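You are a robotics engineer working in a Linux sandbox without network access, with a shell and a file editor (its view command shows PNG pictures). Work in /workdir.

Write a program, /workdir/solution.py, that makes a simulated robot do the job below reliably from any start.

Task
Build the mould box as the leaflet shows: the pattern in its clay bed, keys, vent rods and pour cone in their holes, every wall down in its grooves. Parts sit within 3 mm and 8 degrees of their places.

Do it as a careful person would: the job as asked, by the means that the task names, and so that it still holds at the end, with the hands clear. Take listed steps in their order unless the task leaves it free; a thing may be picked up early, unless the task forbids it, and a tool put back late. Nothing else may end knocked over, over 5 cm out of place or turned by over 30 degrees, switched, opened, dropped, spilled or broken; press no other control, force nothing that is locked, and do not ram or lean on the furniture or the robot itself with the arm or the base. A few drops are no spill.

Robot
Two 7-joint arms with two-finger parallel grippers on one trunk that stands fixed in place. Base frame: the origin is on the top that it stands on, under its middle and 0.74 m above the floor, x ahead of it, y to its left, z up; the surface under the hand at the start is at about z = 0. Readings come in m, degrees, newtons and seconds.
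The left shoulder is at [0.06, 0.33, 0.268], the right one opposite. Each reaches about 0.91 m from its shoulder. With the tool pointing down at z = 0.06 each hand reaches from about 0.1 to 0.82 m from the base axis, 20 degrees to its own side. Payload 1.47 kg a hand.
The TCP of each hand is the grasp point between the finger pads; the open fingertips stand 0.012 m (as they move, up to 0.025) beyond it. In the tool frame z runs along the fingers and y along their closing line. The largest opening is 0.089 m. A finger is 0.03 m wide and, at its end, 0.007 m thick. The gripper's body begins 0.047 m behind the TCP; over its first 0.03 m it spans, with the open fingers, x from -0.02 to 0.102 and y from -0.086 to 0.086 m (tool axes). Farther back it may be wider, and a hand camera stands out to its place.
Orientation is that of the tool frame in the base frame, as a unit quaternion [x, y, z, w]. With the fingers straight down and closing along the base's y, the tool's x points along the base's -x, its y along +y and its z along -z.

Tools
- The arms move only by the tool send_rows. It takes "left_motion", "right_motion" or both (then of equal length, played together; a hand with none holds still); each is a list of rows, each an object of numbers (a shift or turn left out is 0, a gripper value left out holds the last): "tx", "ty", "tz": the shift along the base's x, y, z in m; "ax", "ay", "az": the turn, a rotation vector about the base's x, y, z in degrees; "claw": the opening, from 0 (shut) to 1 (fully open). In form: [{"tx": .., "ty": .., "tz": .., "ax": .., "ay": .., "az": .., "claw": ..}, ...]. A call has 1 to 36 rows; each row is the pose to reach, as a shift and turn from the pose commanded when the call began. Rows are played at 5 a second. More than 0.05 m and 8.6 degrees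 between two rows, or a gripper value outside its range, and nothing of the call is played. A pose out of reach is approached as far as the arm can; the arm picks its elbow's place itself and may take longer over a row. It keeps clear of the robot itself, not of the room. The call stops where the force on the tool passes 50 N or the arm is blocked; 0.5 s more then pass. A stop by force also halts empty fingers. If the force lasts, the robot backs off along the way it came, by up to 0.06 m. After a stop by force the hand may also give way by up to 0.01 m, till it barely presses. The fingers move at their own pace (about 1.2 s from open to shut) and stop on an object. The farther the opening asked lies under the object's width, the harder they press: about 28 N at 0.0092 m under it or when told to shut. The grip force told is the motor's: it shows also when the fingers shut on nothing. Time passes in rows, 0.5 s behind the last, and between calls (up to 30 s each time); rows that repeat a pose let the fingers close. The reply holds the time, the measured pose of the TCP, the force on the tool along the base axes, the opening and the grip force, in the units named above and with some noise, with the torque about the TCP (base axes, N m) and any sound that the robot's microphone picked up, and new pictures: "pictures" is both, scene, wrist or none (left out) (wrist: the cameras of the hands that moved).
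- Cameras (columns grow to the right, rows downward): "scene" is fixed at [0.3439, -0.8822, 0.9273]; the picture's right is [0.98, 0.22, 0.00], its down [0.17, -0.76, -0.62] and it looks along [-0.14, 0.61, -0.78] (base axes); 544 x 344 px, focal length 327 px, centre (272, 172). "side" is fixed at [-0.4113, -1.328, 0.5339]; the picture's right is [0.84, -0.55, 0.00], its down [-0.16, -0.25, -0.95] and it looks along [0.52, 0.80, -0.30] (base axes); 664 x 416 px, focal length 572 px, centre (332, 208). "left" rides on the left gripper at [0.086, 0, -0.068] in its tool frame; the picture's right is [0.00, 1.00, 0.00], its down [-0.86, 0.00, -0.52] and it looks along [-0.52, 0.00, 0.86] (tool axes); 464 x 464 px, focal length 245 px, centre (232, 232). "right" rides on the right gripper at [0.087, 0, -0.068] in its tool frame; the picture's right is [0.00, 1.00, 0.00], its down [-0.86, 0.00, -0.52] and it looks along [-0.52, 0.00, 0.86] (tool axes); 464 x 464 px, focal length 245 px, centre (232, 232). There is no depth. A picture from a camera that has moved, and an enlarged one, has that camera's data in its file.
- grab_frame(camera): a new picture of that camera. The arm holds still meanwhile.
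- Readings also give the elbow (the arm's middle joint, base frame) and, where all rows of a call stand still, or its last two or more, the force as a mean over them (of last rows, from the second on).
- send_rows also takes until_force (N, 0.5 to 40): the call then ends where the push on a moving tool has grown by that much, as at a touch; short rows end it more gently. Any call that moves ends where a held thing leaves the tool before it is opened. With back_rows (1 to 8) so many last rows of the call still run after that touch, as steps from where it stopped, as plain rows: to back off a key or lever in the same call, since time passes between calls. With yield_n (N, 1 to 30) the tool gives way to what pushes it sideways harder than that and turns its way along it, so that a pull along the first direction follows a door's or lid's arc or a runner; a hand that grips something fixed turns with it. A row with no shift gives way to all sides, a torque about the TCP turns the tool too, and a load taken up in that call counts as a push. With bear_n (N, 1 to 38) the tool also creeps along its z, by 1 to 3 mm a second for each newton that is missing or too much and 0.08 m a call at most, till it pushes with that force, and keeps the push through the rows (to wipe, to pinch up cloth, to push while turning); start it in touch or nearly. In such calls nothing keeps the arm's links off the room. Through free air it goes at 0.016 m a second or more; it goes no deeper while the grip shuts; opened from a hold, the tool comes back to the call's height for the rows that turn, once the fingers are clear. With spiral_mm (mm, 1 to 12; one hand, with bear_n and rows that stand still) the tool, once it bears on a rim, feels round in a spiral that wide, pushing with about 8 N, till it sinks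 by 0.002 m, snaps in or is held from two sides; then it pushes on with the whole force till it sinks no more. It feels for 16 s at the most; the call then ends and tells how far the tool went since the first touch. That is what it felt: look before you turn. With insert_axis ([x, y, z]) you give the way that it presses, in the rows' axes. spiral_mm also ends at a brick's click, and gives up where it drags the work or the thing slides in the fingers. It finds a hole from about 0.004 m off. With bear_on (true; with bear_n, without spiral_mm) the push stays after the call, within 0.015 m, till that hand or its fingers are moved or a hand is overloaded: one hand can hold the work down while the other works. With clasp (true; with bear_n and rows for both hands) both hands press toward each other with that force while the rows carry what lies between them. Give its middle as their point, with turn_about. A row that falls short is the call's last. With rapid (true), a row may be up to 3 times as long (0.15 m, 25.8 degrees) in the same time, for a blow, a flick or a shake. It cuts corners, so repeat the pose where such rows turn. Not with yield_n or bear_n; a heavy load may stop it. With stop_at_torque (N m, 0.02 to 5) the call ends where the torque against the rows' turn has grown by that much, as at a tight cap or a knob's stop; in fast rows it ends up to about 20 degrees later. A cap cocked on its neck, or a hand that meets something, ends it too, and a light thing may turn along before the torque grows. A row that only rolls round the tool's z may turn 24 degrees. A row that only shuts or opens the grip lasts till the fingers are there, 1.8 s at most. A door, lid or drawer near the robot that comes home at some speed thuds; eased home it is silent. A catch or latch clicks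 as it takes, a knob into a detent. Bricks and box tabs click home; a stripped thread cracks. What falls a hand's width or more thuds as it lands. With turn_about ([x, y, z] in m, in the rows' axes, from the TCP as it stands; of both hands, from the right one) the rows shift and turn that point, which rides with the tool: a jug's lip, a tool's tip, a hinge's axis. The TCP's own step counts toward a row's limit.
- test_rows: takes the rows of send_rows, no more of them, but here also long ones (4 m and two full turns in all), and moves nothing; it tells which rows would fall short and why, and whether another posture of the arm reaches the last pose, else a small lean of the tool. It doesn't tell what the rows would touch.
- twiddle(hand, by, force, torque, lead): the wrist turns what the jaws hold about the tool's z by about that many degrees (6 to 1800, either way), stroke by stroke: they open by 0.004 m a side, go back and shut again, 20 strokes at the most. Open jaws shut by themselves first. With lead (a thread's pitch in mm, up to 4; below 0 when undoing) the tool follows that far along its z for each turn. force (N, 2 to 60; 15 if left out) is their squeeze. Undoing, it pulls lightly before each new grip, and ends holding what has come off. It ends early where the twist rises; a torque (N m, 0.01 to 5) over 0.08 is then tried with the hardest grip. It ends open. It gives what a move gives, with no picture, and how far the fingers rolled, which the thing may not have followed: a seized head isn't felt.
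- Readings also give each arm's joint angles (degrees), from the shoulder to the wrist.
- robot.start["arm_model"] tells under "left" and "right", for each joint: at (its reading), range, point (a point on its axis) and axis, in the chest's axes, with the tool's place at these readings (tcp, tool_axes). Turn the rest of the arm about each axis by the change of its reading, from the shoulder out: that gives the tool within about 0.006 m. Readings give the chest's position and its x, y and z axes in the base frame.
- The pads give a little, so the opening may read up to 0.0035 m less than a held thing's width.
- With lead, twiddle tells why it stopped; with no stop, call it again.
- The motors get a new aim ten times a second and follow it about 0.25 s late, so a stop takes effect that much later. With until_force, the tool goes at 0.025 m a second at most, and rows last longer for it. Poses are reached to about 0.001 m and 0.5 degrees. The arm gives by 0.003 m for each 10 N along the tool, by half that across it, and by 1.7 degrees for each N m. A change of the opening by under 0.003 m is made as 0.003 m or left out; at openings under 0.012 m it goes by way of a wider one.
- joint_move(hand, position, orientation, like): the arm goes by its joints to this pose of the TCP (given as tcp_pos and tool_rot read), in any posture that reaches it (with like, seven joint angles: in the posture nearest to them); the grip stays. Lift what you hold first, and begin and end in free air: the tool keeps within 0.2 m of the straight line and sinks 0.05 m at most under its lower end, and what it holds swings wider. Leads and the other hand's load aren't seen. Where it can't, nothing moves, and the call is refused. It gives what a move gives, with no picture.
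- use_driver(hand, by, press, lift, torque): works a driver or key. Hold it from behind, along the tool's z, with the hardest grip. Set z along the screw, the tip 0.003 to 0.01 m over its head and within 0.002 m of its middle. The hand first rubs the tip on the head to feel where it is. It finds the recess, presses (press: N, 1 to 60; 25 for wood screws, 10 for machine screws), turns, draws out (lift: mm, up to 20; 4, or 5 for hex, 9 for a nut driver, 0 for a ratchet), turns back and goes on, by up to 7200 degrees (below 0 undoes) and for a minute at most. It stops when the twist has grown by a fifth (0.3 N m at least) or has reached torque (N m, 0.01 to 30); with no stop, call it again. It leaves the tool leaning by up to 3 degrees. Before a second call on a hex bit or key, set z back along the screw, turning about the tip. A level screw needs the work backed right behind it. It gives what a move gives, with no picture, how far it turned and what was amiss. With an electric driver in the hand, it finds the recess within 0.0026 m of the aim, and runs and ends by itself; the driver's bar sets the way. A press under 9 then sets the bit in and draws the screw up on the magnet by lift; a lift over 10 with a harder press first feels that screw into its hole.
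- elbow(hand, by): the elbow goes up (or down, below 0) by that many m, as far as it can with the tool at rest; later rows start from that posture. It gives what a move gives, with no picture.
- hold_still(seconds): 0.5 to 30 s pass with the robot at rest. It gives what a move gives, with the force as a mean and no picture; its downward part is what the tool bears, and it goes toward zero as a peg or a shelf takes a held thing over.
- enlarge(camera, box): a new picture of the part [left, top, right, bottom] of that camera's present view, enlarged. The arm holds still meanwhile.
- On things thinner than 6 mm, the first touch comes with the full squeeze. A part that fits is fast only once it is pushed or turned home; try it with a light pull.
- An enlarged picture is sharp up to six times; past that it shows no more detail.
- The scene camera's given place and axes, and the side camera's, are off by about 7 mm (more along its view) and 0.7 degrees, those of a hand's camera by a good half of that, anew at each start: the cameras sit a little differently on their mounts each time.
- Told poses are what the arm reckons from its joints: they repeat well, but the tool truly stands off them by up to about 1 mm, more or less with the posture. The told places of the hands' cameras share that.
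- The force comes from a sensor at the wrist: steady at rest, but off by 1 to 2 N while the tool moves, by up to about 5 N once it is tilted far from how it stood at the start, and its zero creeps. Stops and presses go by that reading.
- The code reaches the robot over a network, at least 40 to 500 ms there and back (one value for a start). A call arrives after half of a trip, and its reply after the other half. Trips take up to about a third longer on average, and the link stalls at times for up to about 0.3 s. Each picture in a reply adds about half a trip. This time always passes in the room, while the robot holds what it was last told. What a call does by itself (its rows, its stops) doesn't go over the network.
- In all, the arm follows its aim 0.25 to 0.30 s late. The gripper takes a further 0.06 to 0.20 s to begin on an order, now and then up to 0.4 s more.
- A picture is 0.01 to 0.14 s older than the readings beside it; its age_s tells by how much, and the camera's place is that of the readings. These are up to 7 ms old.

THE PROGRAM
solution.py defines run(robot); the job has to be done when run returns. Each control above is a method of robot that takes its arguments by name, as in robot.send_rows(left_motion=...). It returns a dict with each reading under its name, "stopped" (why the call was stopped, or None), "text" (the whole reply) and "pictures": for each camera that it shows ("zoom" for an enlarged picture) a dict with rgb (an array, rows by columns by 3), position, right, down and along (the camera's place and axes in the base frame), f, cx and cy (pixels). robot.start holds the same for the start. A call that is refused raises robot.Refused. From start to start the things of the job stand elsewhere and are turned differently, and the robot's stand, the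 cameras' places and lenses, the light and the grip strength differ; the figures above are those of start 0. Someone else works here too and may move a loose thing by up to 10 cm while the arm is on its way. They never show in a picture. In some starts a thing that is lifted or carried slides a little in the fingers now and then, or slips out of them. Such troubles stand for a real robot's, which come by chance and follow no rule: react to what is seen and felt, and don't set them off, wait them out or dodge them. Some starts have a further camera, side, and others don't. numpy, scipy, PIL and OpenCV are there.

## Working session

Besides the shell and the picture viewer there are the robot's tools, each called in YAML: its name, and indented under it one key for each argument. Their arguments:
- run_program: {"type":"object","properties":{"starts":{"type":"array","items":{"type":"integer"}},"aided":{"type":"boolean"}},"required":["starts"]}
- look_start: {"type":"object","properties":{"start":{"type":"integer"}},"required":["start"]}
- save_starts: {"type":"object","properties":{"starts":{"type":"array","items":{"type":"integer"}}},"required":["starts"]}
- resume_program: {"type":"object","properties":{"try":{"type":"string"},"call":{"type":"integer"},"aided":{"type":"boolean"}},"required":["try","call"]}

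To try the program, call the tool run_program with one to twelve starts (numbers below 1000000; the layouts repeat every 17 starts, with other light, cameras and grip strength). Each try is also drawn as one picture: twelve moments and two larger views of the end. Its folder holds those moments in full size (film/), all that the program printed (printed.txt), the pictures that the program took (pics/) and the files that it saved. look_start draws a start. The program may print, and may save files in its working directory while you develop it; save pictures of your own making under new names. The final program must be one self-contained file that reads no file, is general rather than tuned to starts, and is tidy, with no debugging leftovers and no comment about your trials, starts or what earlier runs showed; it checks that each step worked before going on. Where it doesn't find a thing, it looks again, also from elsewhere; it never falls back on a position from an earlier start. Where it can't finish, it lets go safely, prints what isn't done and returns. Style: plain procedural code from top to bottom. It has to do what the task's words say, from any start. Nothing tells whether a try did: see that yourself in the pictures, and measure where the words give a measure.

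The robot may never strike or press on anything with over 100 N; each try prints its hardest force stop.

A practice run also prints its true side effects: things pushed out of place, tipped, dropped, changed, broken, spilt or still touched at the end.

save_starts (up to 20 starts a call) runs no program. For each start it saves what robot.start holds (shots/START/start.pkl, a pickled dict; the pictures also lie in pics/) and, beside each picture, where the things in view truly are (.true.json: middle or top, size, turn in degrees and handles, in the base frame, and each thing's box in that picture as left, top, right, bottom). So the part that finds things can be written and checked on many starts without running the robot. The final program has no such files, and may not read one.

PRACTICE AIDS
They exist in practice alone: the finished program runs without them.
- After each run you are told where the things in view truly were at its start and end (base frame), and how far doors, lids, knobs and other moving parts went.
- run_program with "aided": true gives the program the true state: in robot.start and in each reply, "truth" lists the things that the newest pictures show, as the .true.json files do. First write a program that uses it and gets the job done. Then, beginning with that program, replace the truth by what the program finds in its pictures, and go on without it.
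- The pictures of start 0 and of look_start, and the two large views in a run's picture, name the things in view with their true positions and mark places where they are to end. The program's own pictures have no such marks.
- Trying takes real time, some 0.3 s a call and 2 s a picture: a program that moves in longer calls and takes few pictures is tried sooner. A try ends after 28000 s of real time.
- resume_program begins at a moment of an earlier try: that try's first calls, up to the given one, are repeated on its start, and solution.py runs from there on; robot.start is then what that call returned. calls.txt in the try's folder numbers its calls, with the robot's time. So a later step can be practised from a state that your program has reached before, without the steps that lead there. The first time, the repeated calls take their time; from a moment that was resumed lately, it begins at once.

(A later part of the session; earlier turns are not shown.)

```bash
cd /workdir && cat src/a_head.py src/b_model.py src/g_plan.py
```

```text
"""Builds the mould box in the leaflet's order: pattern, keys, vent rods, pour cone, posts, short walls, long walls.

The hand cameras survey the table and find the board and the parts by fitting their outlines. Each part is looked at
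before it is gripped, in the hand, and in its place, and goes in by feel. After any mishap the table is surveyed anew.
Lengths are in metres and angles in degrees, except where a table says mm.
"""
import collections
import contextlib
import functools
import itertools

import cv2
import numpy as np
from scipy import ndimage
from scipy.spatial import ConvexHull, KDTree
from scipy.spatial.transform import Rotation

MM = 0.001
HANDS = ("left", "right")
SIDE = {"left": 1, "right": -1}
SHOULDER = {"left": np.array([0.06, 0.33, 0.268]), "right": np.array([0.06, -0.33, 0.268])}
FULL_OPENING = 0.0888
# The wrist's bending joint lies so far behind the TCP, and so far beside the tool's axis.
WRIST_BACK, WRIST_ASIDE = 0.247, 0.076
UP = np.array([0.0, 0.0, 1.0])


# ---------------------------------------------------------------- poses (4 x 4 matrices)

def unit(v):
    return v / np.linalg.norm(v, axis=-1, keepdims=True)


def wrap(angle):
    return (angle + 180.0) % 360.0 - 180.0


def heading(v):
    return np.degrees(np.arctan2(v[1], v[0]))


def pose_of(position=(0, 0, 0), turn=(0, 0, 0)):
    pose = np.eye(4)
    pose[:3, :3] = Rotation.from_rotvec(turn, degrees=True).as_matrix()
    pose[:3, 3] = position
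    return pose


def turn_of(matrix):
    return Rotation.from_matrix(matrix[:3, :3]).as_rotvec(degrees=True)


def inverse(pose):
    back = np.eye(4)
    back[:3, :3] = pose[:3, :3].T
    back[:3, 3] = -pose[:3, 3] @ pose[:3, :3]
    return back


def apply(pose, points):
    return np.asarray(points) @ pose[:3, :3].T + pose[:3, 3]


def shifted(pose, by):
    moved = pose.copy()
    moved[:3, 3] += by
    return moved


def gap_between(first, second):
    """How far two poses lie apart, and by how many degrees they are turned."""
    cosine = (np.trace(first[:3, :3].T @ second[:3, :3]) - 1) / 2
    return np.linalg.norm(second[:3, 3] - first[:3, 3]), np.degrees(np.arccos(np.clip(cosine, -1, 1)))


def is_near(first, second, shift, turn):
    return all(np.less_equal(gap_between(first, second), (shift, turn)))


def blend(first, second, part):
    pose = pose_of(turn=turn_of(second @ inverse(first)) * part) @ first
    pose[:3, 3] = first[:3, 3] + (second[:3, 3] - first[:3, 3]) * part
    return pose


def tool_pose(position, yaw, tilt=0.0):
    """Fingers down with the camera's side toward yaw; a tilt above 0 lifts the camera's side."""
    return pose_of(position, (0, 0, yaw)) @ pose_of(turn=(0, -tilt, 0)) @ pose_of(turn=(180, 0, 0))


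# ---------------------------------------------------------------- shapes (lists of convex pieces, given in mm)

def box(x, y, z):
    return np.array(list(itertools.product(x, y, z))) * MM


def lathe(*profile):
    angles = np.radians(np.arange(0, 360, 15))
    return np.array([(r * np.cos(a), r * np.sin(a), z) for r, z in profile for a in angles]) * MM


# A part's frame has its origin in the middle of its foot and z along its height; bulk is how high up its colour
# is thickest. rests are the heights of that point (mm) and the slopes of z from the vertical in which it stays put.
# A post has its grooves on its +x and +y faces.
PARTS = {
    "pattern": dict(colour="pale", length=0.118, bulk=0.045, width=0.040,
                    rests=[(28, 90), (19.9, 91.4), (45, 0), (73, 180)],
                    shape=[lathe((21, 0), (19.5, 63), (10, 85)), lathe((10, 85), (9.7, 118))]),
    "key": dict(colour="red", length=0.029, bulk=0.018, width=0.0148, rests=[(18, 0), (7.4, 90), (11, 180)],
                shape=[lathe((2.8, 0), (4, 2), (4, 12)),
                       lathe((7.4, 12), (7.4, 21), (6.9, 24), (5.3, 26.8), (2.9, 28.5), (0.1, 29))]),
    "rod": dict(colour="brass", length=0.060, bulk=0.030, width=0.006, rests=[(36, 0), (3, 90)],
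                shape=[lathe((2, 0), (3, 1.5), (3, 58.5), (2, 60))]),
    "cone": dict(colour="blue", length=0.058, bulk=0.040, width=0.0285, rests=[(40, 0), (12.7, 80.2), (18, 180)],
                 shape=[lathe((3.6, 0), (5, 2), (5, 12)), lathe((8, 12), (8, 24)),
                        lathe((8, 24), (14.25, 48), (14.25, 58))]),
    "post": dict(colour="orange", length=0.088, bulk=0.044, width=0.0258, rests=[(44, 0), (12.9, 90)],
                 shape=[box((-12.9, 12.9), (-12.9, 12.9), (0, 88))]),
    "short wall": dict(colour="white", length=0.072, bulk=0.036, width=0.006, rests=[(42, 0)],
                       shape=[box((-55.5, 55.5), (-3, 3), (0, 72))]),
    "long wall": dict(colour="white", length=0.072, bulk=0.036, width=0.006, rests=[(42, 0)],
                      shape=[box((-93.5, 93.5), (-3, 3), (0, 72))]),
}
ROUND = ("pattern", "key", "rod", "cone")
WALLS = ("short wall", "long wall")
HEADED = ("pattern", "key", "cone")

# The board's frame lies on the table under its middle, with x toward the pour cone's hole.
CLAY_TOP = 0.052
BOARD_SHAPE = [box((-128, 128), (-90, 90), (0, 24)), box((-95.6, 95.6), (-47.3, 47.3), (24, 52)),
               box((-85.2, 85.2), (-57.7, 57.7), (24, 52))]
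CLAY_OUTLINE = [(95.6, 47.3), (85.2, 47.3), (85.2, 57.7), (-85.2, 57.7), (-85.2, 47.3), (-95.6, 47.3)]
BED_OUTLINE = [(-60.35, 21.35), (2.8, 19.9), (24.8, 10.55), (58.35, 9.85)]
HOLE_RADIUS = {"key": 4.2, "rod": 3.2, "cone": 5.2}

# The places of the parts in the leaflet's order: kind, foot (mm), turn (degrees), depth it goes in (mm).
PLACES = [
    ("pattern", (-60, 0, 51.6), (0, 90, 0), 21.4),
    ("key", (40, 36, 40), (0, 0, 0), 12), ("key", (40, -36, 40), (0, 0, 0), 12),
    ("key", (-40, 40, 40), (0, 0, 0), 12), ("key", (-40, -40, 40), (0, 0, 0), 12),
    ("rod", (-75, 18, 38), (0, 0, 0), 14), ("rod", (-75, -18, 38), (0, 0, 0), 14),
    ("cone", (74, 0, 40), (0, 0, 0), 12),
    ("post", (100, 62, 10.4), (0, 0, 180), 13.6), ("post", (-100, 62, 10.4), (0, 0, -90), 13.6),
    ("post", (-100, -62, 10.4), (0, 0, 0), 13.6), ("post", (100, -62, 10.4), (0, 0, 90), 13.6),
    ("short wall", (100, 0, 24), (0, 0, 90), 74.4), ("short wall", (-100, 0, 24), (0, 0, 90), 74.4),
    ("long wall", (0, 62, 24), (0, 0, 0), 74.4), ("long wall", (0, -62, 24), (0, 0, 0), 74.4),
]

# Edges of an open finger as its hand's camera sees them, in the tool's frame (mm).
FINGERTIP_EDGES = [((15, 51.8, 3.5), (15, 51.8, 9.5)), ((15, 51.1, 10.5), (15, 47.8, 10.5)),
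                   ((13, 44.6, 11), (-13, 44.6, 11)), ((-15, 44.6, 9), (-15, 44.6, -14))]
# The room that a held part may take, in the tool's frame.
LOAD_BOX = box((-95, 95), (-22, 22), (0, 100))


def fingertip(opening):
    """How far the fingertips stand beyond the TCP."""
    return np.sqrt(0.055 ** 2 - (opening / 2 - 0.009) ** 2) - 0.030


def finger_boxes(opening):
    """The room that the fingers take, in the tool's frame."""
    gap, tip = opening / 2 / MM, fingertip(opening) / MM
    boxes = [box((-16, 16), (-gap - 42, gap + 42), (-80, tip - 48))]
    for side in (1, -1):
        boxes.append(box((-16, 16), (side * gap, side * (gap + 7)), (tip - 48, tip)))
        boxes.append(box((-9, 9), (side * gap, side * (gap + 13.5)), (tip - 48, tip - 8)))
    return boxes


def hand_boxes(opening):
    """The room that the fingers, the gripper's body, the camera and the wrist take, in the tool's frame."""
    return finger_boxes(opening) + [
        box((-24, 24), (-62, 62), (-100, -47)), box((-64, 44), (-62, 62), (-160, -90)),
        box((66, 104), (-18, 18), (-90, -47)), box((0, 104), (-14, 14), (-145, -85)),
        box((-55, 55), (-55, 55), (-300, -160))]


# ---------------------------------------------------------------- choosing grips

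# Ways to hold a part: the tool's tilts from the part's z (degrees); the height of a point on the part's axis, how far
# it lies from the fingertips and from the pads' middle line toward the part's top (mm); a cost.
# The costly ones are for parts that have fallen over.
GRIPS = {
    "pattern": [((90,), 49, 7, 0, 0), ((90,), 49, 2.5, 0, 3), ((45,), 45, 0, 6, 4)],
    "key": [((0,), 19, 5.5, 0, 0), ((20, 35), 19, 4, -9, 0), ((35,), 17, 0, 8, 4), ((45,), 17, 0, 6.7, 4),
            ((55,), 17, 0, 4.5, 4), ((90,), 17, 6, 0, 4), ((125, 135), 16.5, 0, 0, 4), ((180,), 16, 4, 0, 4)],
    "rod": [((0, 20, 35), 49, 20, 0, 0), ((0, 20, 35), 49, 11, 0, 1), ((35, 45, 55), 46, 0, 13.3, 4),
            ((90,), 30, 2, 0, 4)],
    "cone": [((0, 20, 35), 53, 20, 0, 0), ((0, 20, 35), 53, 8, 0, 1), ((25, 35, 45), 40, 0, 0, 4),
             ((80,), 48, 9, 0, 4), ((125, 135), 52, 0, 9, 4), ((180,), 45, 10, 0, 4)],
    "post": [((0, 20, 35), 77, 20, 0, 0), ((0, 20, 35), 77, 11, 0, 1), ((35, 45, 55), 62, 0, 0, 4),
             ((90,), 44, 9, 0, 4), ((90,), 44, -8, 0, 6)],
    "short wall": [((0, 20, 35), 61, 12, 0, 0)],
    "long wall": [((0, 20, 35), 61, 12, 0, 0)],
}
# Middle, radius and height of the foot and the pole of the mast between the arms.
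MAST = [((0, 0), 0.046, 0.1), ((-0.03, 0), 0.03, 0.3)]
HOVER = 0.035
# A part that is laid on its side is treated as if it went in so deep: it may drop the last millimetres.
LAID_FROM = 0.012
# Where the hands meet to pass on a wall, and how far off the wall's middle the second one takes it.
MEETING = np.array([0.36, 0.0, 0.22])
TAKEN_AT = 0.028


def surface_points(pieces):
    points = []
    for piece in pieces:
        axes = [np.linspace(low, high, int((high - low) / CELL) + 2) for low, high in zip(piece.min(0), piece.max(0))]
        lattice = np.stack(np.meshgrid(*axes), -1).reshape(-1, 3)
        planes = ConvexHull(piece).equations
        height = (lattice @ planes[:, :3].T + planes[:, 3]).max(1)
        points += [piece, lattice[(height < 1e-6) & (height > -0.7 * CELL)]]
    return np.vstack(points)


@functools.lru_cache(None)
def surface_of(kind):
    return surface_points(BOARD_SHAPE if kind == "board" else PARTS[kind]["shape"])


def fixture_points(heights):
    """Points on the fixtures of a height map, and on the robot's own bases and mast."""
    for centre, radius, height in [(SHOULDER[hand][:2], 0.064, 0.012) for hand in HANDS] + MAST:
        heights = np.maximum(heights, height * (np.linalg.norm(GRID - centre, axis=2) < radius))
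    tops = (heights > 0) & (heights < ROOM_HEIGHT)
    points = [np.c_[GRID[tops], heights[tops]]]
    for level in np.arange(0.006, ROOM_HEIGHT, 0.012):
        rim = (heights > level) & ~ndimage.binary_erosion(heights > level, border_value=1)
        points.append(np.c_[GRID[rim], np.full(rim.sum(), level)][::1 if level < 0.03 else 3])
    return np.vstack(points)


def seat_of(job, place):
    return job["board"] @ place["pose"]


def known_parts(job, but=None):
    """Kind and pose of each part that lies about or is built in, except the thing or place but."""
    return ([(thing["kind"], thing["pose"]) for thing in job["things"] if thing is not but]
            + [(place["kind"], seat_of(job, place)) for place in job["places"] if place["filled"] and place is not but])


def obstacles_for(job, thing):
    """Points on all that stands about besides this thing: those of the board, and the rest.

    What looks like a wooden holder right where the thing lies on the table is the thing itself.
    """
    rest, fixtures = [apply(pose, surface_of(kind)) for kind, pose in known_parts(job, thing)], job["fixtures"]
    if thing and lowest_point(thing["kind"], thing["pose"]) < 0.003:
        apart = KDTree(apply(thing["pose"], surface_of(thing["kind"]))[:, :2]).query(fixtures[:, :2])[0]
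        fixtures = fixtures[(apart > 0.008) | (fixtures[:, 2] > 0.02)]
    return apply(job["board"], surface_of("board")), np.vstack(rest + [fixtures])


def crowding(obstacles, pose, openings):
    """The cost of a hand's nearness to things; infinite where it would touch them or the table."""
    boxes = [piece for opening in openings for piece in hand_boxes(opening)]
    lowest = apply(pose, np.array(boxes))[..., 2].min(1)
    if lowest.min() < -0.002 or lowest[len(finger_boxes(0)):len(hand_boxes(0))].min() < 0.004:
        return np.inf
    board, rest = (clearance(points, pose, boxes) for points in obstacles)
    if min(board, rest) < 0.0005:
        return np.inf
    return 4 * (1 - rest / 0.012) ** 3 + (1 - board / 0.012) ** 3


def strain(job, hand, pose):
    """The cost of a pose for an arm; infinite where it can hardly be reached."""
    wrist = pose[:3, 3] - WRIST_BACK * pose[:3, 2]
    if wrist[2] < 0.145 or abs(pose[2, 1]) > 0.5:
        return np.inf
    _, bearing, _, turn, tilt = around_base(hand, pose)
    offset = (wrist - SHOULDER[hand]) @ pose[:3, :3]
    span = np.hypot(offset[2], np.hypot(*offset[:2]) - WRIST_ASIDE)
    apart = np.hypot(*(wrist - SHOULDER[other(hand)])[:2])
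    if not 0.107 < span < 0.665 or apart < 0.17 or abs(turn) > 150 or abs(bearing) > 125:
        return np.inf
    limits = [1.5 * ramp(span, 0.17, 0.11), ramp(span, 0.53, 0.665), ramp(apart, 0.25, 0.17), ramp(abs(turn), 95, 150),
              ramp(-SIDE[hand] * bearing, 45, 70)]
    shunned = sum((gap_between(pose, old)[1] < 20) + 0.4 * (pose[:3, 2] @ old[:3, 2] > 0.97)
                  for arm, old in job["shunned"] if arm == hand and np.hypot(*(pose - old)[:2, 3]) < 0.04)
    return 3 * np.square(limits).sum() + abs(turn) / 300 + abs(tilt) / 15 + 10 * abs(pose[2, 1]) + 4 * shunned


def is_upright(pose):
    return pose[2, 2] > 0.999


def is_plumb(pose):
    return abs(pose[2, 2]) > 0.999


def turned(pose, turns):
    return [pose @ pose_of(turn=(0, 0, turn)) for turn in turns]


def alike_poses(kind, pose):
    """The poses that such a part can't be told apart in."""
    if kind in ROUND and is_plumb(pose):
        return turned(pose, range(0, 360, 15))
    if kind in ROUND:
        pose = pose_along(kind, apply(pose, [0, 0, PARTS[kind]["bulk"]]), pose[:3, 2])
    poses = turned(pose, (0,) if kind == "post" else (0, 180))
    if kind not in HEADED and not is_upright(pose):
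        axis = unit(np.array([1, kind == "post", 0], float))
        poses += [alike @ pose_of((0, 0, PARTS[kind]["length"]), 180 * axis) for alike in poses]
    return poses


def grips_for(kind):
    """Ways in which the hand may hold a part: the tool's pose in the part's frame, the width held and a cost."""
    width, grips = PARTS[kind]["width"], []
    sides = (0, 90, 180, 270) if kind == "post" else (0,)
    alongs = (0, 26, -26) if kind in WALLS else (0,)
    for tilts, height, depth, offset, cost in GRIPS[kind]:
        for tilt, side, along in itertools.product(np.union1d(tilts, np.negative(tilts)), sides, alongs):
            pads = pose_of((-np.sign(tilt) * offset * MM, 0, depth * MM - fingertip(width)))
            grips.append(dict(pose=tool_pose((along * MM, 0, height * MM), side, tilt) @ pads, width=width,
                              cost=cost + abs(along) / 50))
    return grips


def long_axis(kind, pose):
    return pose[:3, 0 if kind in WALLS else 2]


def rough_grips(kind, pose, tilts=(0, 25, -25), offsets=(0, 11, 18, 25, 35, 45)):
    """Ways to get hold of a part from above just as it lies, at any turn and off the middle of the pads."""
    def contacts(local):
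        between = local[np.abs(local[:, 0]) < 0.015]
        return np.array([between[side * between[:, 1] >= (side * between[:, 1]).max() - 0.0005].mean(0)
                         for side in (-1, 1)]) if len(between) > 8 else np.full((2, 3), np.nan)

    points, grips = apply(pose, surface_of(kind)), []
    offsets = np.union1d(offsets, np.negative(offsets))
    for turn, tilt, offset, depth in itertools.product(range(0, 360, 15), tilts, offsets, (0.006, 0.003)):
        tool = tool_pose(apply(pose, [0, 0, PARTS[kind]["bulk"]]), heading(long_axis(kind, pose)) + turn, tilt)
        tool = tool @ pose_of((offset * MM, 0, 0))
        widest = contacts(apply(inverse(tool), points))
        width = widest[1, 1] - widest[0, 1]
        if not 0.5 * PARTS[kind]["width"] < width < 0.077:
            continue
        tool = tool @ pose_of((0, widest[:, 1].mean(), widest[:, 2].max() + depth - fingertip(width)))
        tool = shifted(tool, UP * max(0.0, 0.0005 - apply(tool, np.vstack(finger_boxes(width)))[:, 2].min()))
        local = apply(inverse(tool), points)
        on_pads = (local[:, 2] < fingertip(width) - 0.002) & (np.abs(local[:, 0]) < 0.01)
        across = np.diff(contacts(local[on_pads]), axis=0)[0]
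        if across[1] > width - 0.001 and clearance(points, tool, hand_boxes(width + 0.006)) > 0.001:
            cost = abs(offset) / 15 + 12 * np.hypot(*across[::2]) / width + 100 * width - 400 * depth
            grips.append(dict(pose=inverse(pose) @ tool, width=width, cost=cost))
    return grips


def open_seats(job, thing):
    """The open places as targets for a part. A post has to stand before its grooves can be seen."""
    kind = thing["kind"]
    return [dict(place=place, pose=pose, depth=place["depth"], cost=0.0) for place in job["places"]
            if place["kind"] == kind and not place["filled"] and (kind != "post" or is_upright(thing["pose"]))
            for pose in alike_poses(kind, seat_of(job, place))]


def standing_at(kind, spot):
    """The poses in which a part may be stood on a spot of the table."""
    return [] if kind == "pattern" else turned(pose_of((*spot, 0)), range(0, 360, 30))


def lying_at(kind, spot):
    """The poses in which a part may be laid on a spot of the table: along or across the way to an arm's base."""
    centre = (*spot, PARTS[kind]["width"] / 2)
    axes = [pose_of(turn=(0, 0, heading(spot - SHOULDER[hand][:2]) + side))[:3, 0]
            for hand, side in itertools.product(HANDS, range(0, 360, 90))]
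    return [pose for axis in axes for pose in turned(pose_along(kind, centre, axis), (0, 180))]


def as_it_lies(kind, pose, point, headings):
    """The poses of a part that keeps its slope, with its middle over a point and its lowest end at that height."""
    level = shifted(pose, -np.r_[middle(kind, pose)[:2], lowest_point(kind, pose)])
    return [pose_of(point, (0, 0, toward - heading(long_axis(kind, pose)))) @ level for toward in headings]


def on_table(poses, cost, depth=0.0, **more):
    return [dict(place=None, pose=pose, depth=depth, cost=cost, **more) for pose in poses]


def free_spots(job, thing, roughly=False):
    """Targets on the table where a part can be set down, to be gripped anew or by the other hand."""
    def clear(poses, gap):
        return [pose for pose in poses if nearest.query(apply(pose, surface_of(kind)[::5])[:, :2])[0].min() > gap]

    def effort(hand, spot):
        return min(strain(job, hand, tool_pose((*spot, 0.05), heading(spot - SHOULDER[hand][:2]))), 3)

    kind, nearest = thing["kind"], KDTree(np.vstack(obstacles_for(job, thing))[:, :2])
    spots = np.array(list(itertools.product(np.arange(0.14, 0.47, 0.04), np.arange(-0.48, 0.5, 0.04))))
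    room = nearest.query(spots)[0]
    costs = [3 * ramp(free, 0.11, 0.04) + 3 * np.linalg.norm(spot - job["board"][:2, 3])
             + sum(effort(hand, spot) for hand in HANDS) for spot, free in zip(spots, room)]
    targets = []
    for index in [index for index in np.argsort(costs) if room[index] > 0.04][:20]:
        if roughly:
            poses = as_it_lies(kind, thing["pose"], (*spots[index], 0), range(0, 360, 30))
            targets += on_table(clear(poses, 0.03), costs[index])
            continue
        targets += on_table(clear(standing_at(kind, spots[index]), 0.02), costs[index])
        if kind == "pattern" or not is_upright(thing["pose"]) and kind not in WALLS:
            targets += on_table(clear(lying_at(kind, spots[index]), 0.03), costs[index] + 12, LAID_FROM)
    return targets


def leads_on(job, thing, target):
    """Whether a part that is set down at a target can be taken on from there: to its place, its foot or its side."""
    if target["place"] or target.get("anyway"):
        return True
    kind, moved = thing["kind"], dict(thing, pose=target["pose"])
    alike = tuple(moved["pose"][:3, 2 if kind in ROUND else 0:].round(3).ravel())
    if alike not in job["foreseen"]:
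        later = dict(job, things=[moved if another is thing else another for another in job["things"]])
        onward, spot = open_seats(later, moved), middle(kind, moved["pose"])[:2]
        if not is_plumb(moved["pose"]):
            onward += on_table(standing_at(kind, spot), 0.0, anyway=True)
        elif not is_upright(moved["pose"]):
            onward += on_table(lying_at(kind, spot), 0.0, LAID_FROM, anyway=True)
        job["foreseen"][alike] = choose_plan(later, moved, grips_for(kind), onward) is not None
    return job["foreseen"][alike]


def lowest_tip(tool, width):
    return apply(tool, np.vstack(finger_boxes(width)))[:, 2].min()


def release_gap(target, tool, width):
    """How far above a target a part has to be let go so that the fingertips stay over the clay or the table."""
    return max(0.0, (CLAY_TOP + 0.001 if target["place"] else -0.001) - lowest_tip(tool, width))


def hover_over(kind, pick):
    """The pose over a pick from which the hand looks at the part and comes down."""
    top = np.vstack(placed_shape(kind, pick["pose"]))[:, 2].max()
    return shifted(pick["tool"], UP * (top + HOVER - lowest_tip(pick["tool"], pick["width"])))


def weigh_pick(kind, pick, obstacles):
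    """Adds the cost of the room that the fingers have at a pick, and chooses how far they open."""
    cost, pick["opening"] = min((crowding(obstacles, pick["tool"], [opening]) + extra, opening) for opening, extra in
                                zip(np.minimum(pick["width"] + np.array([0.012, 0.006]), FULL_OPENING), (0, 1.5)))
    pick.update(cost=pick["cost"] + cost, over=hover_over(kind, pick))


def weigh_put(put, obstacles):
    """Adds the cost of the room that the fingers have at a target."""
    gap, opening = release_gap(put, put["tool"], put["width"]), put["width"] + 0.006
    release, over = shifted(put["tool"], UP * gap), shifted(put["tool"], UP * (put["depth"] + HOVER))
    cost = np.inf if gap > 0.45 * put["depth"] else crowding(obstacles, release, [put["width"], opening])
    put.update(cost=put["cost"] + cost + 100 * gap, opening=opening, over=over)


def can_reach(job, hand, end):
    """Asks the robot whether the hand can come down on a pick or put, unless it has just been asked the like."""
    for arm, tool, answer in job["asked"]:
        if arm == hand and is_near(tool, end["tool"], *((0.003, 2) if answer else (0.03, 17))):
            return answer
    park(job, other(hand))
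    way = route_to(job, hand, end["over"]) + straight(end["over"], shifted(end["tool"], -0.01 * UP), 0.02)
    job["asked"].append((hand, end["tool"], in_reach(job, hand, way, end["opening"])))
    return job["asked"][-1][2]


def cheapest_first(ends):
    return sorted((end for end in ends if end["cost"] < np.inf), key=lambda end: end["cost"])


def ends_for(job, hand, grip, ends):
    """Picks or puts: these ends of a way, each with the tool's pose for that grip and the arm's strain there."""
    return cheapest_first(dict(end, tool=end["pose"] @ grip["pose"], width=grip["width"],
                               cost=end["cost"] + strain(job, hand, end["pose"] @ grip["pose"])) for end in ends)


def choose_plan(job, thing, grips, targets):
    """The cheapest way to take a part to one of these targets, or None. Only the cheapest so far is looked into."""
    def least_cost(way):
        return way["cost"] + sum(ends[0]["cost"] for ends in (way["picks"], way["puts"]) if ends)

    kind, obstacles, enough = thing["kind"], obstacles_for(job, thing), len(job["asked"]) + 80
    sources = [dict(pose=pose, cost=0.0) for pose in alike_poses(kind, thing["pose"])]
    ways = [dict(hand=hand, grip=grip, cost=grip["cost"] + 0.4 * (hand != job["working"]),
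                 picks=ends_for(job, hand, grip, sources), puts=None) for hand in HANDS for grip in grips]
    while len(job["asked"]) < enough:
        ways = [way for way in ways if way["picks"] and way["puts"] != []]
        if not ways:
            break
        way = min(ways, key=least_cost)
        hand, pick, put = way["hand"], way["picks"][0], way["puts"] and way["puts"][0]
        if "over" not in pick:
            weigh_pick(kind, pick, obstacles)
        elif put is None:
            way["puts"] = ends_for(job, hand, way["grip"], targets)
        elif "over" not in put:
            weigh_put(put, obstacles)
        elif not can_reach(job, hand, pick):
            pick["cost"] = np.inf
        elif not (leads_on(job, thing, put) and can_reach(job, hand, put)):
            put["cost"] = np.inf
        else:
            return dict(hand=hand, thing=thing, pick=pick, put=put, cost=way["cost"] + pick["cost"] + put["cost"])
        way.update(picks=cheapest_first(way["picks"]), puts=way["puts"] and cheapest_first(way["puts"]))
    return None


def choose_put(job, targets):
    """The cheapest of these targets that the part in the hand can be taken to, or None."""
    load, job["asked"] = job["load"], []
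    hand, obstacles = load["hand"], obstacles_for(job, None)
    puts = ends_for(job, hand, dict(pose=inverse(load["held"]), width=load["width"]), targets)[:60]
    for put in puts:
        weigh_put(put, obstacles)
    return next((put for put in cheapest_first(puts) if can_reach(job, hand, put)), None)


def plan_for(job, thing):
    """A way to take a part to its place; else to a free spot, or to the other hand, to be gripped anew; or None.

    A wall that lies flat is taken by its edges, and the other hand takes it from there by its faces.
    """
    kind, job["asked"], job["foreseen"] = thing["kind"], [], {}
    pose = thing["pose"] = alike_poses(kind, thing["pose"])[0]
    plan = choose_plan(job, thing, grips_for(kind), open_seats(job, thing))
    if plan is None:
        plan = choose_plan(job, thing, grips_for(kind), free_spots(job, thing))
    if plan is None and kind in WALLS and abs(pose[2, 1]) > 0.995:
        meetings = on_table(as_it_lies(kind, pose, MEETING, (0, 180)), 0.0, anyway=True, meeting=True)
        plan = choose_plan(job, thing, rough_grips(kind, pose, (0,), (11, 25)), meetings)
    if plan is None:
        grips, spots = rough_grips(kind, pose), free_spots(job, thing, roughly=True)
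        elsewhere = [dict(spot, anyway=True) for spot in spots if gap_between(spot["pose"], pose)[0] > 0.08]
        plan = choose_plan(job, thing, grips, spots) or choose_plan(job, thing, grips, elsewhere)
    return plan
```

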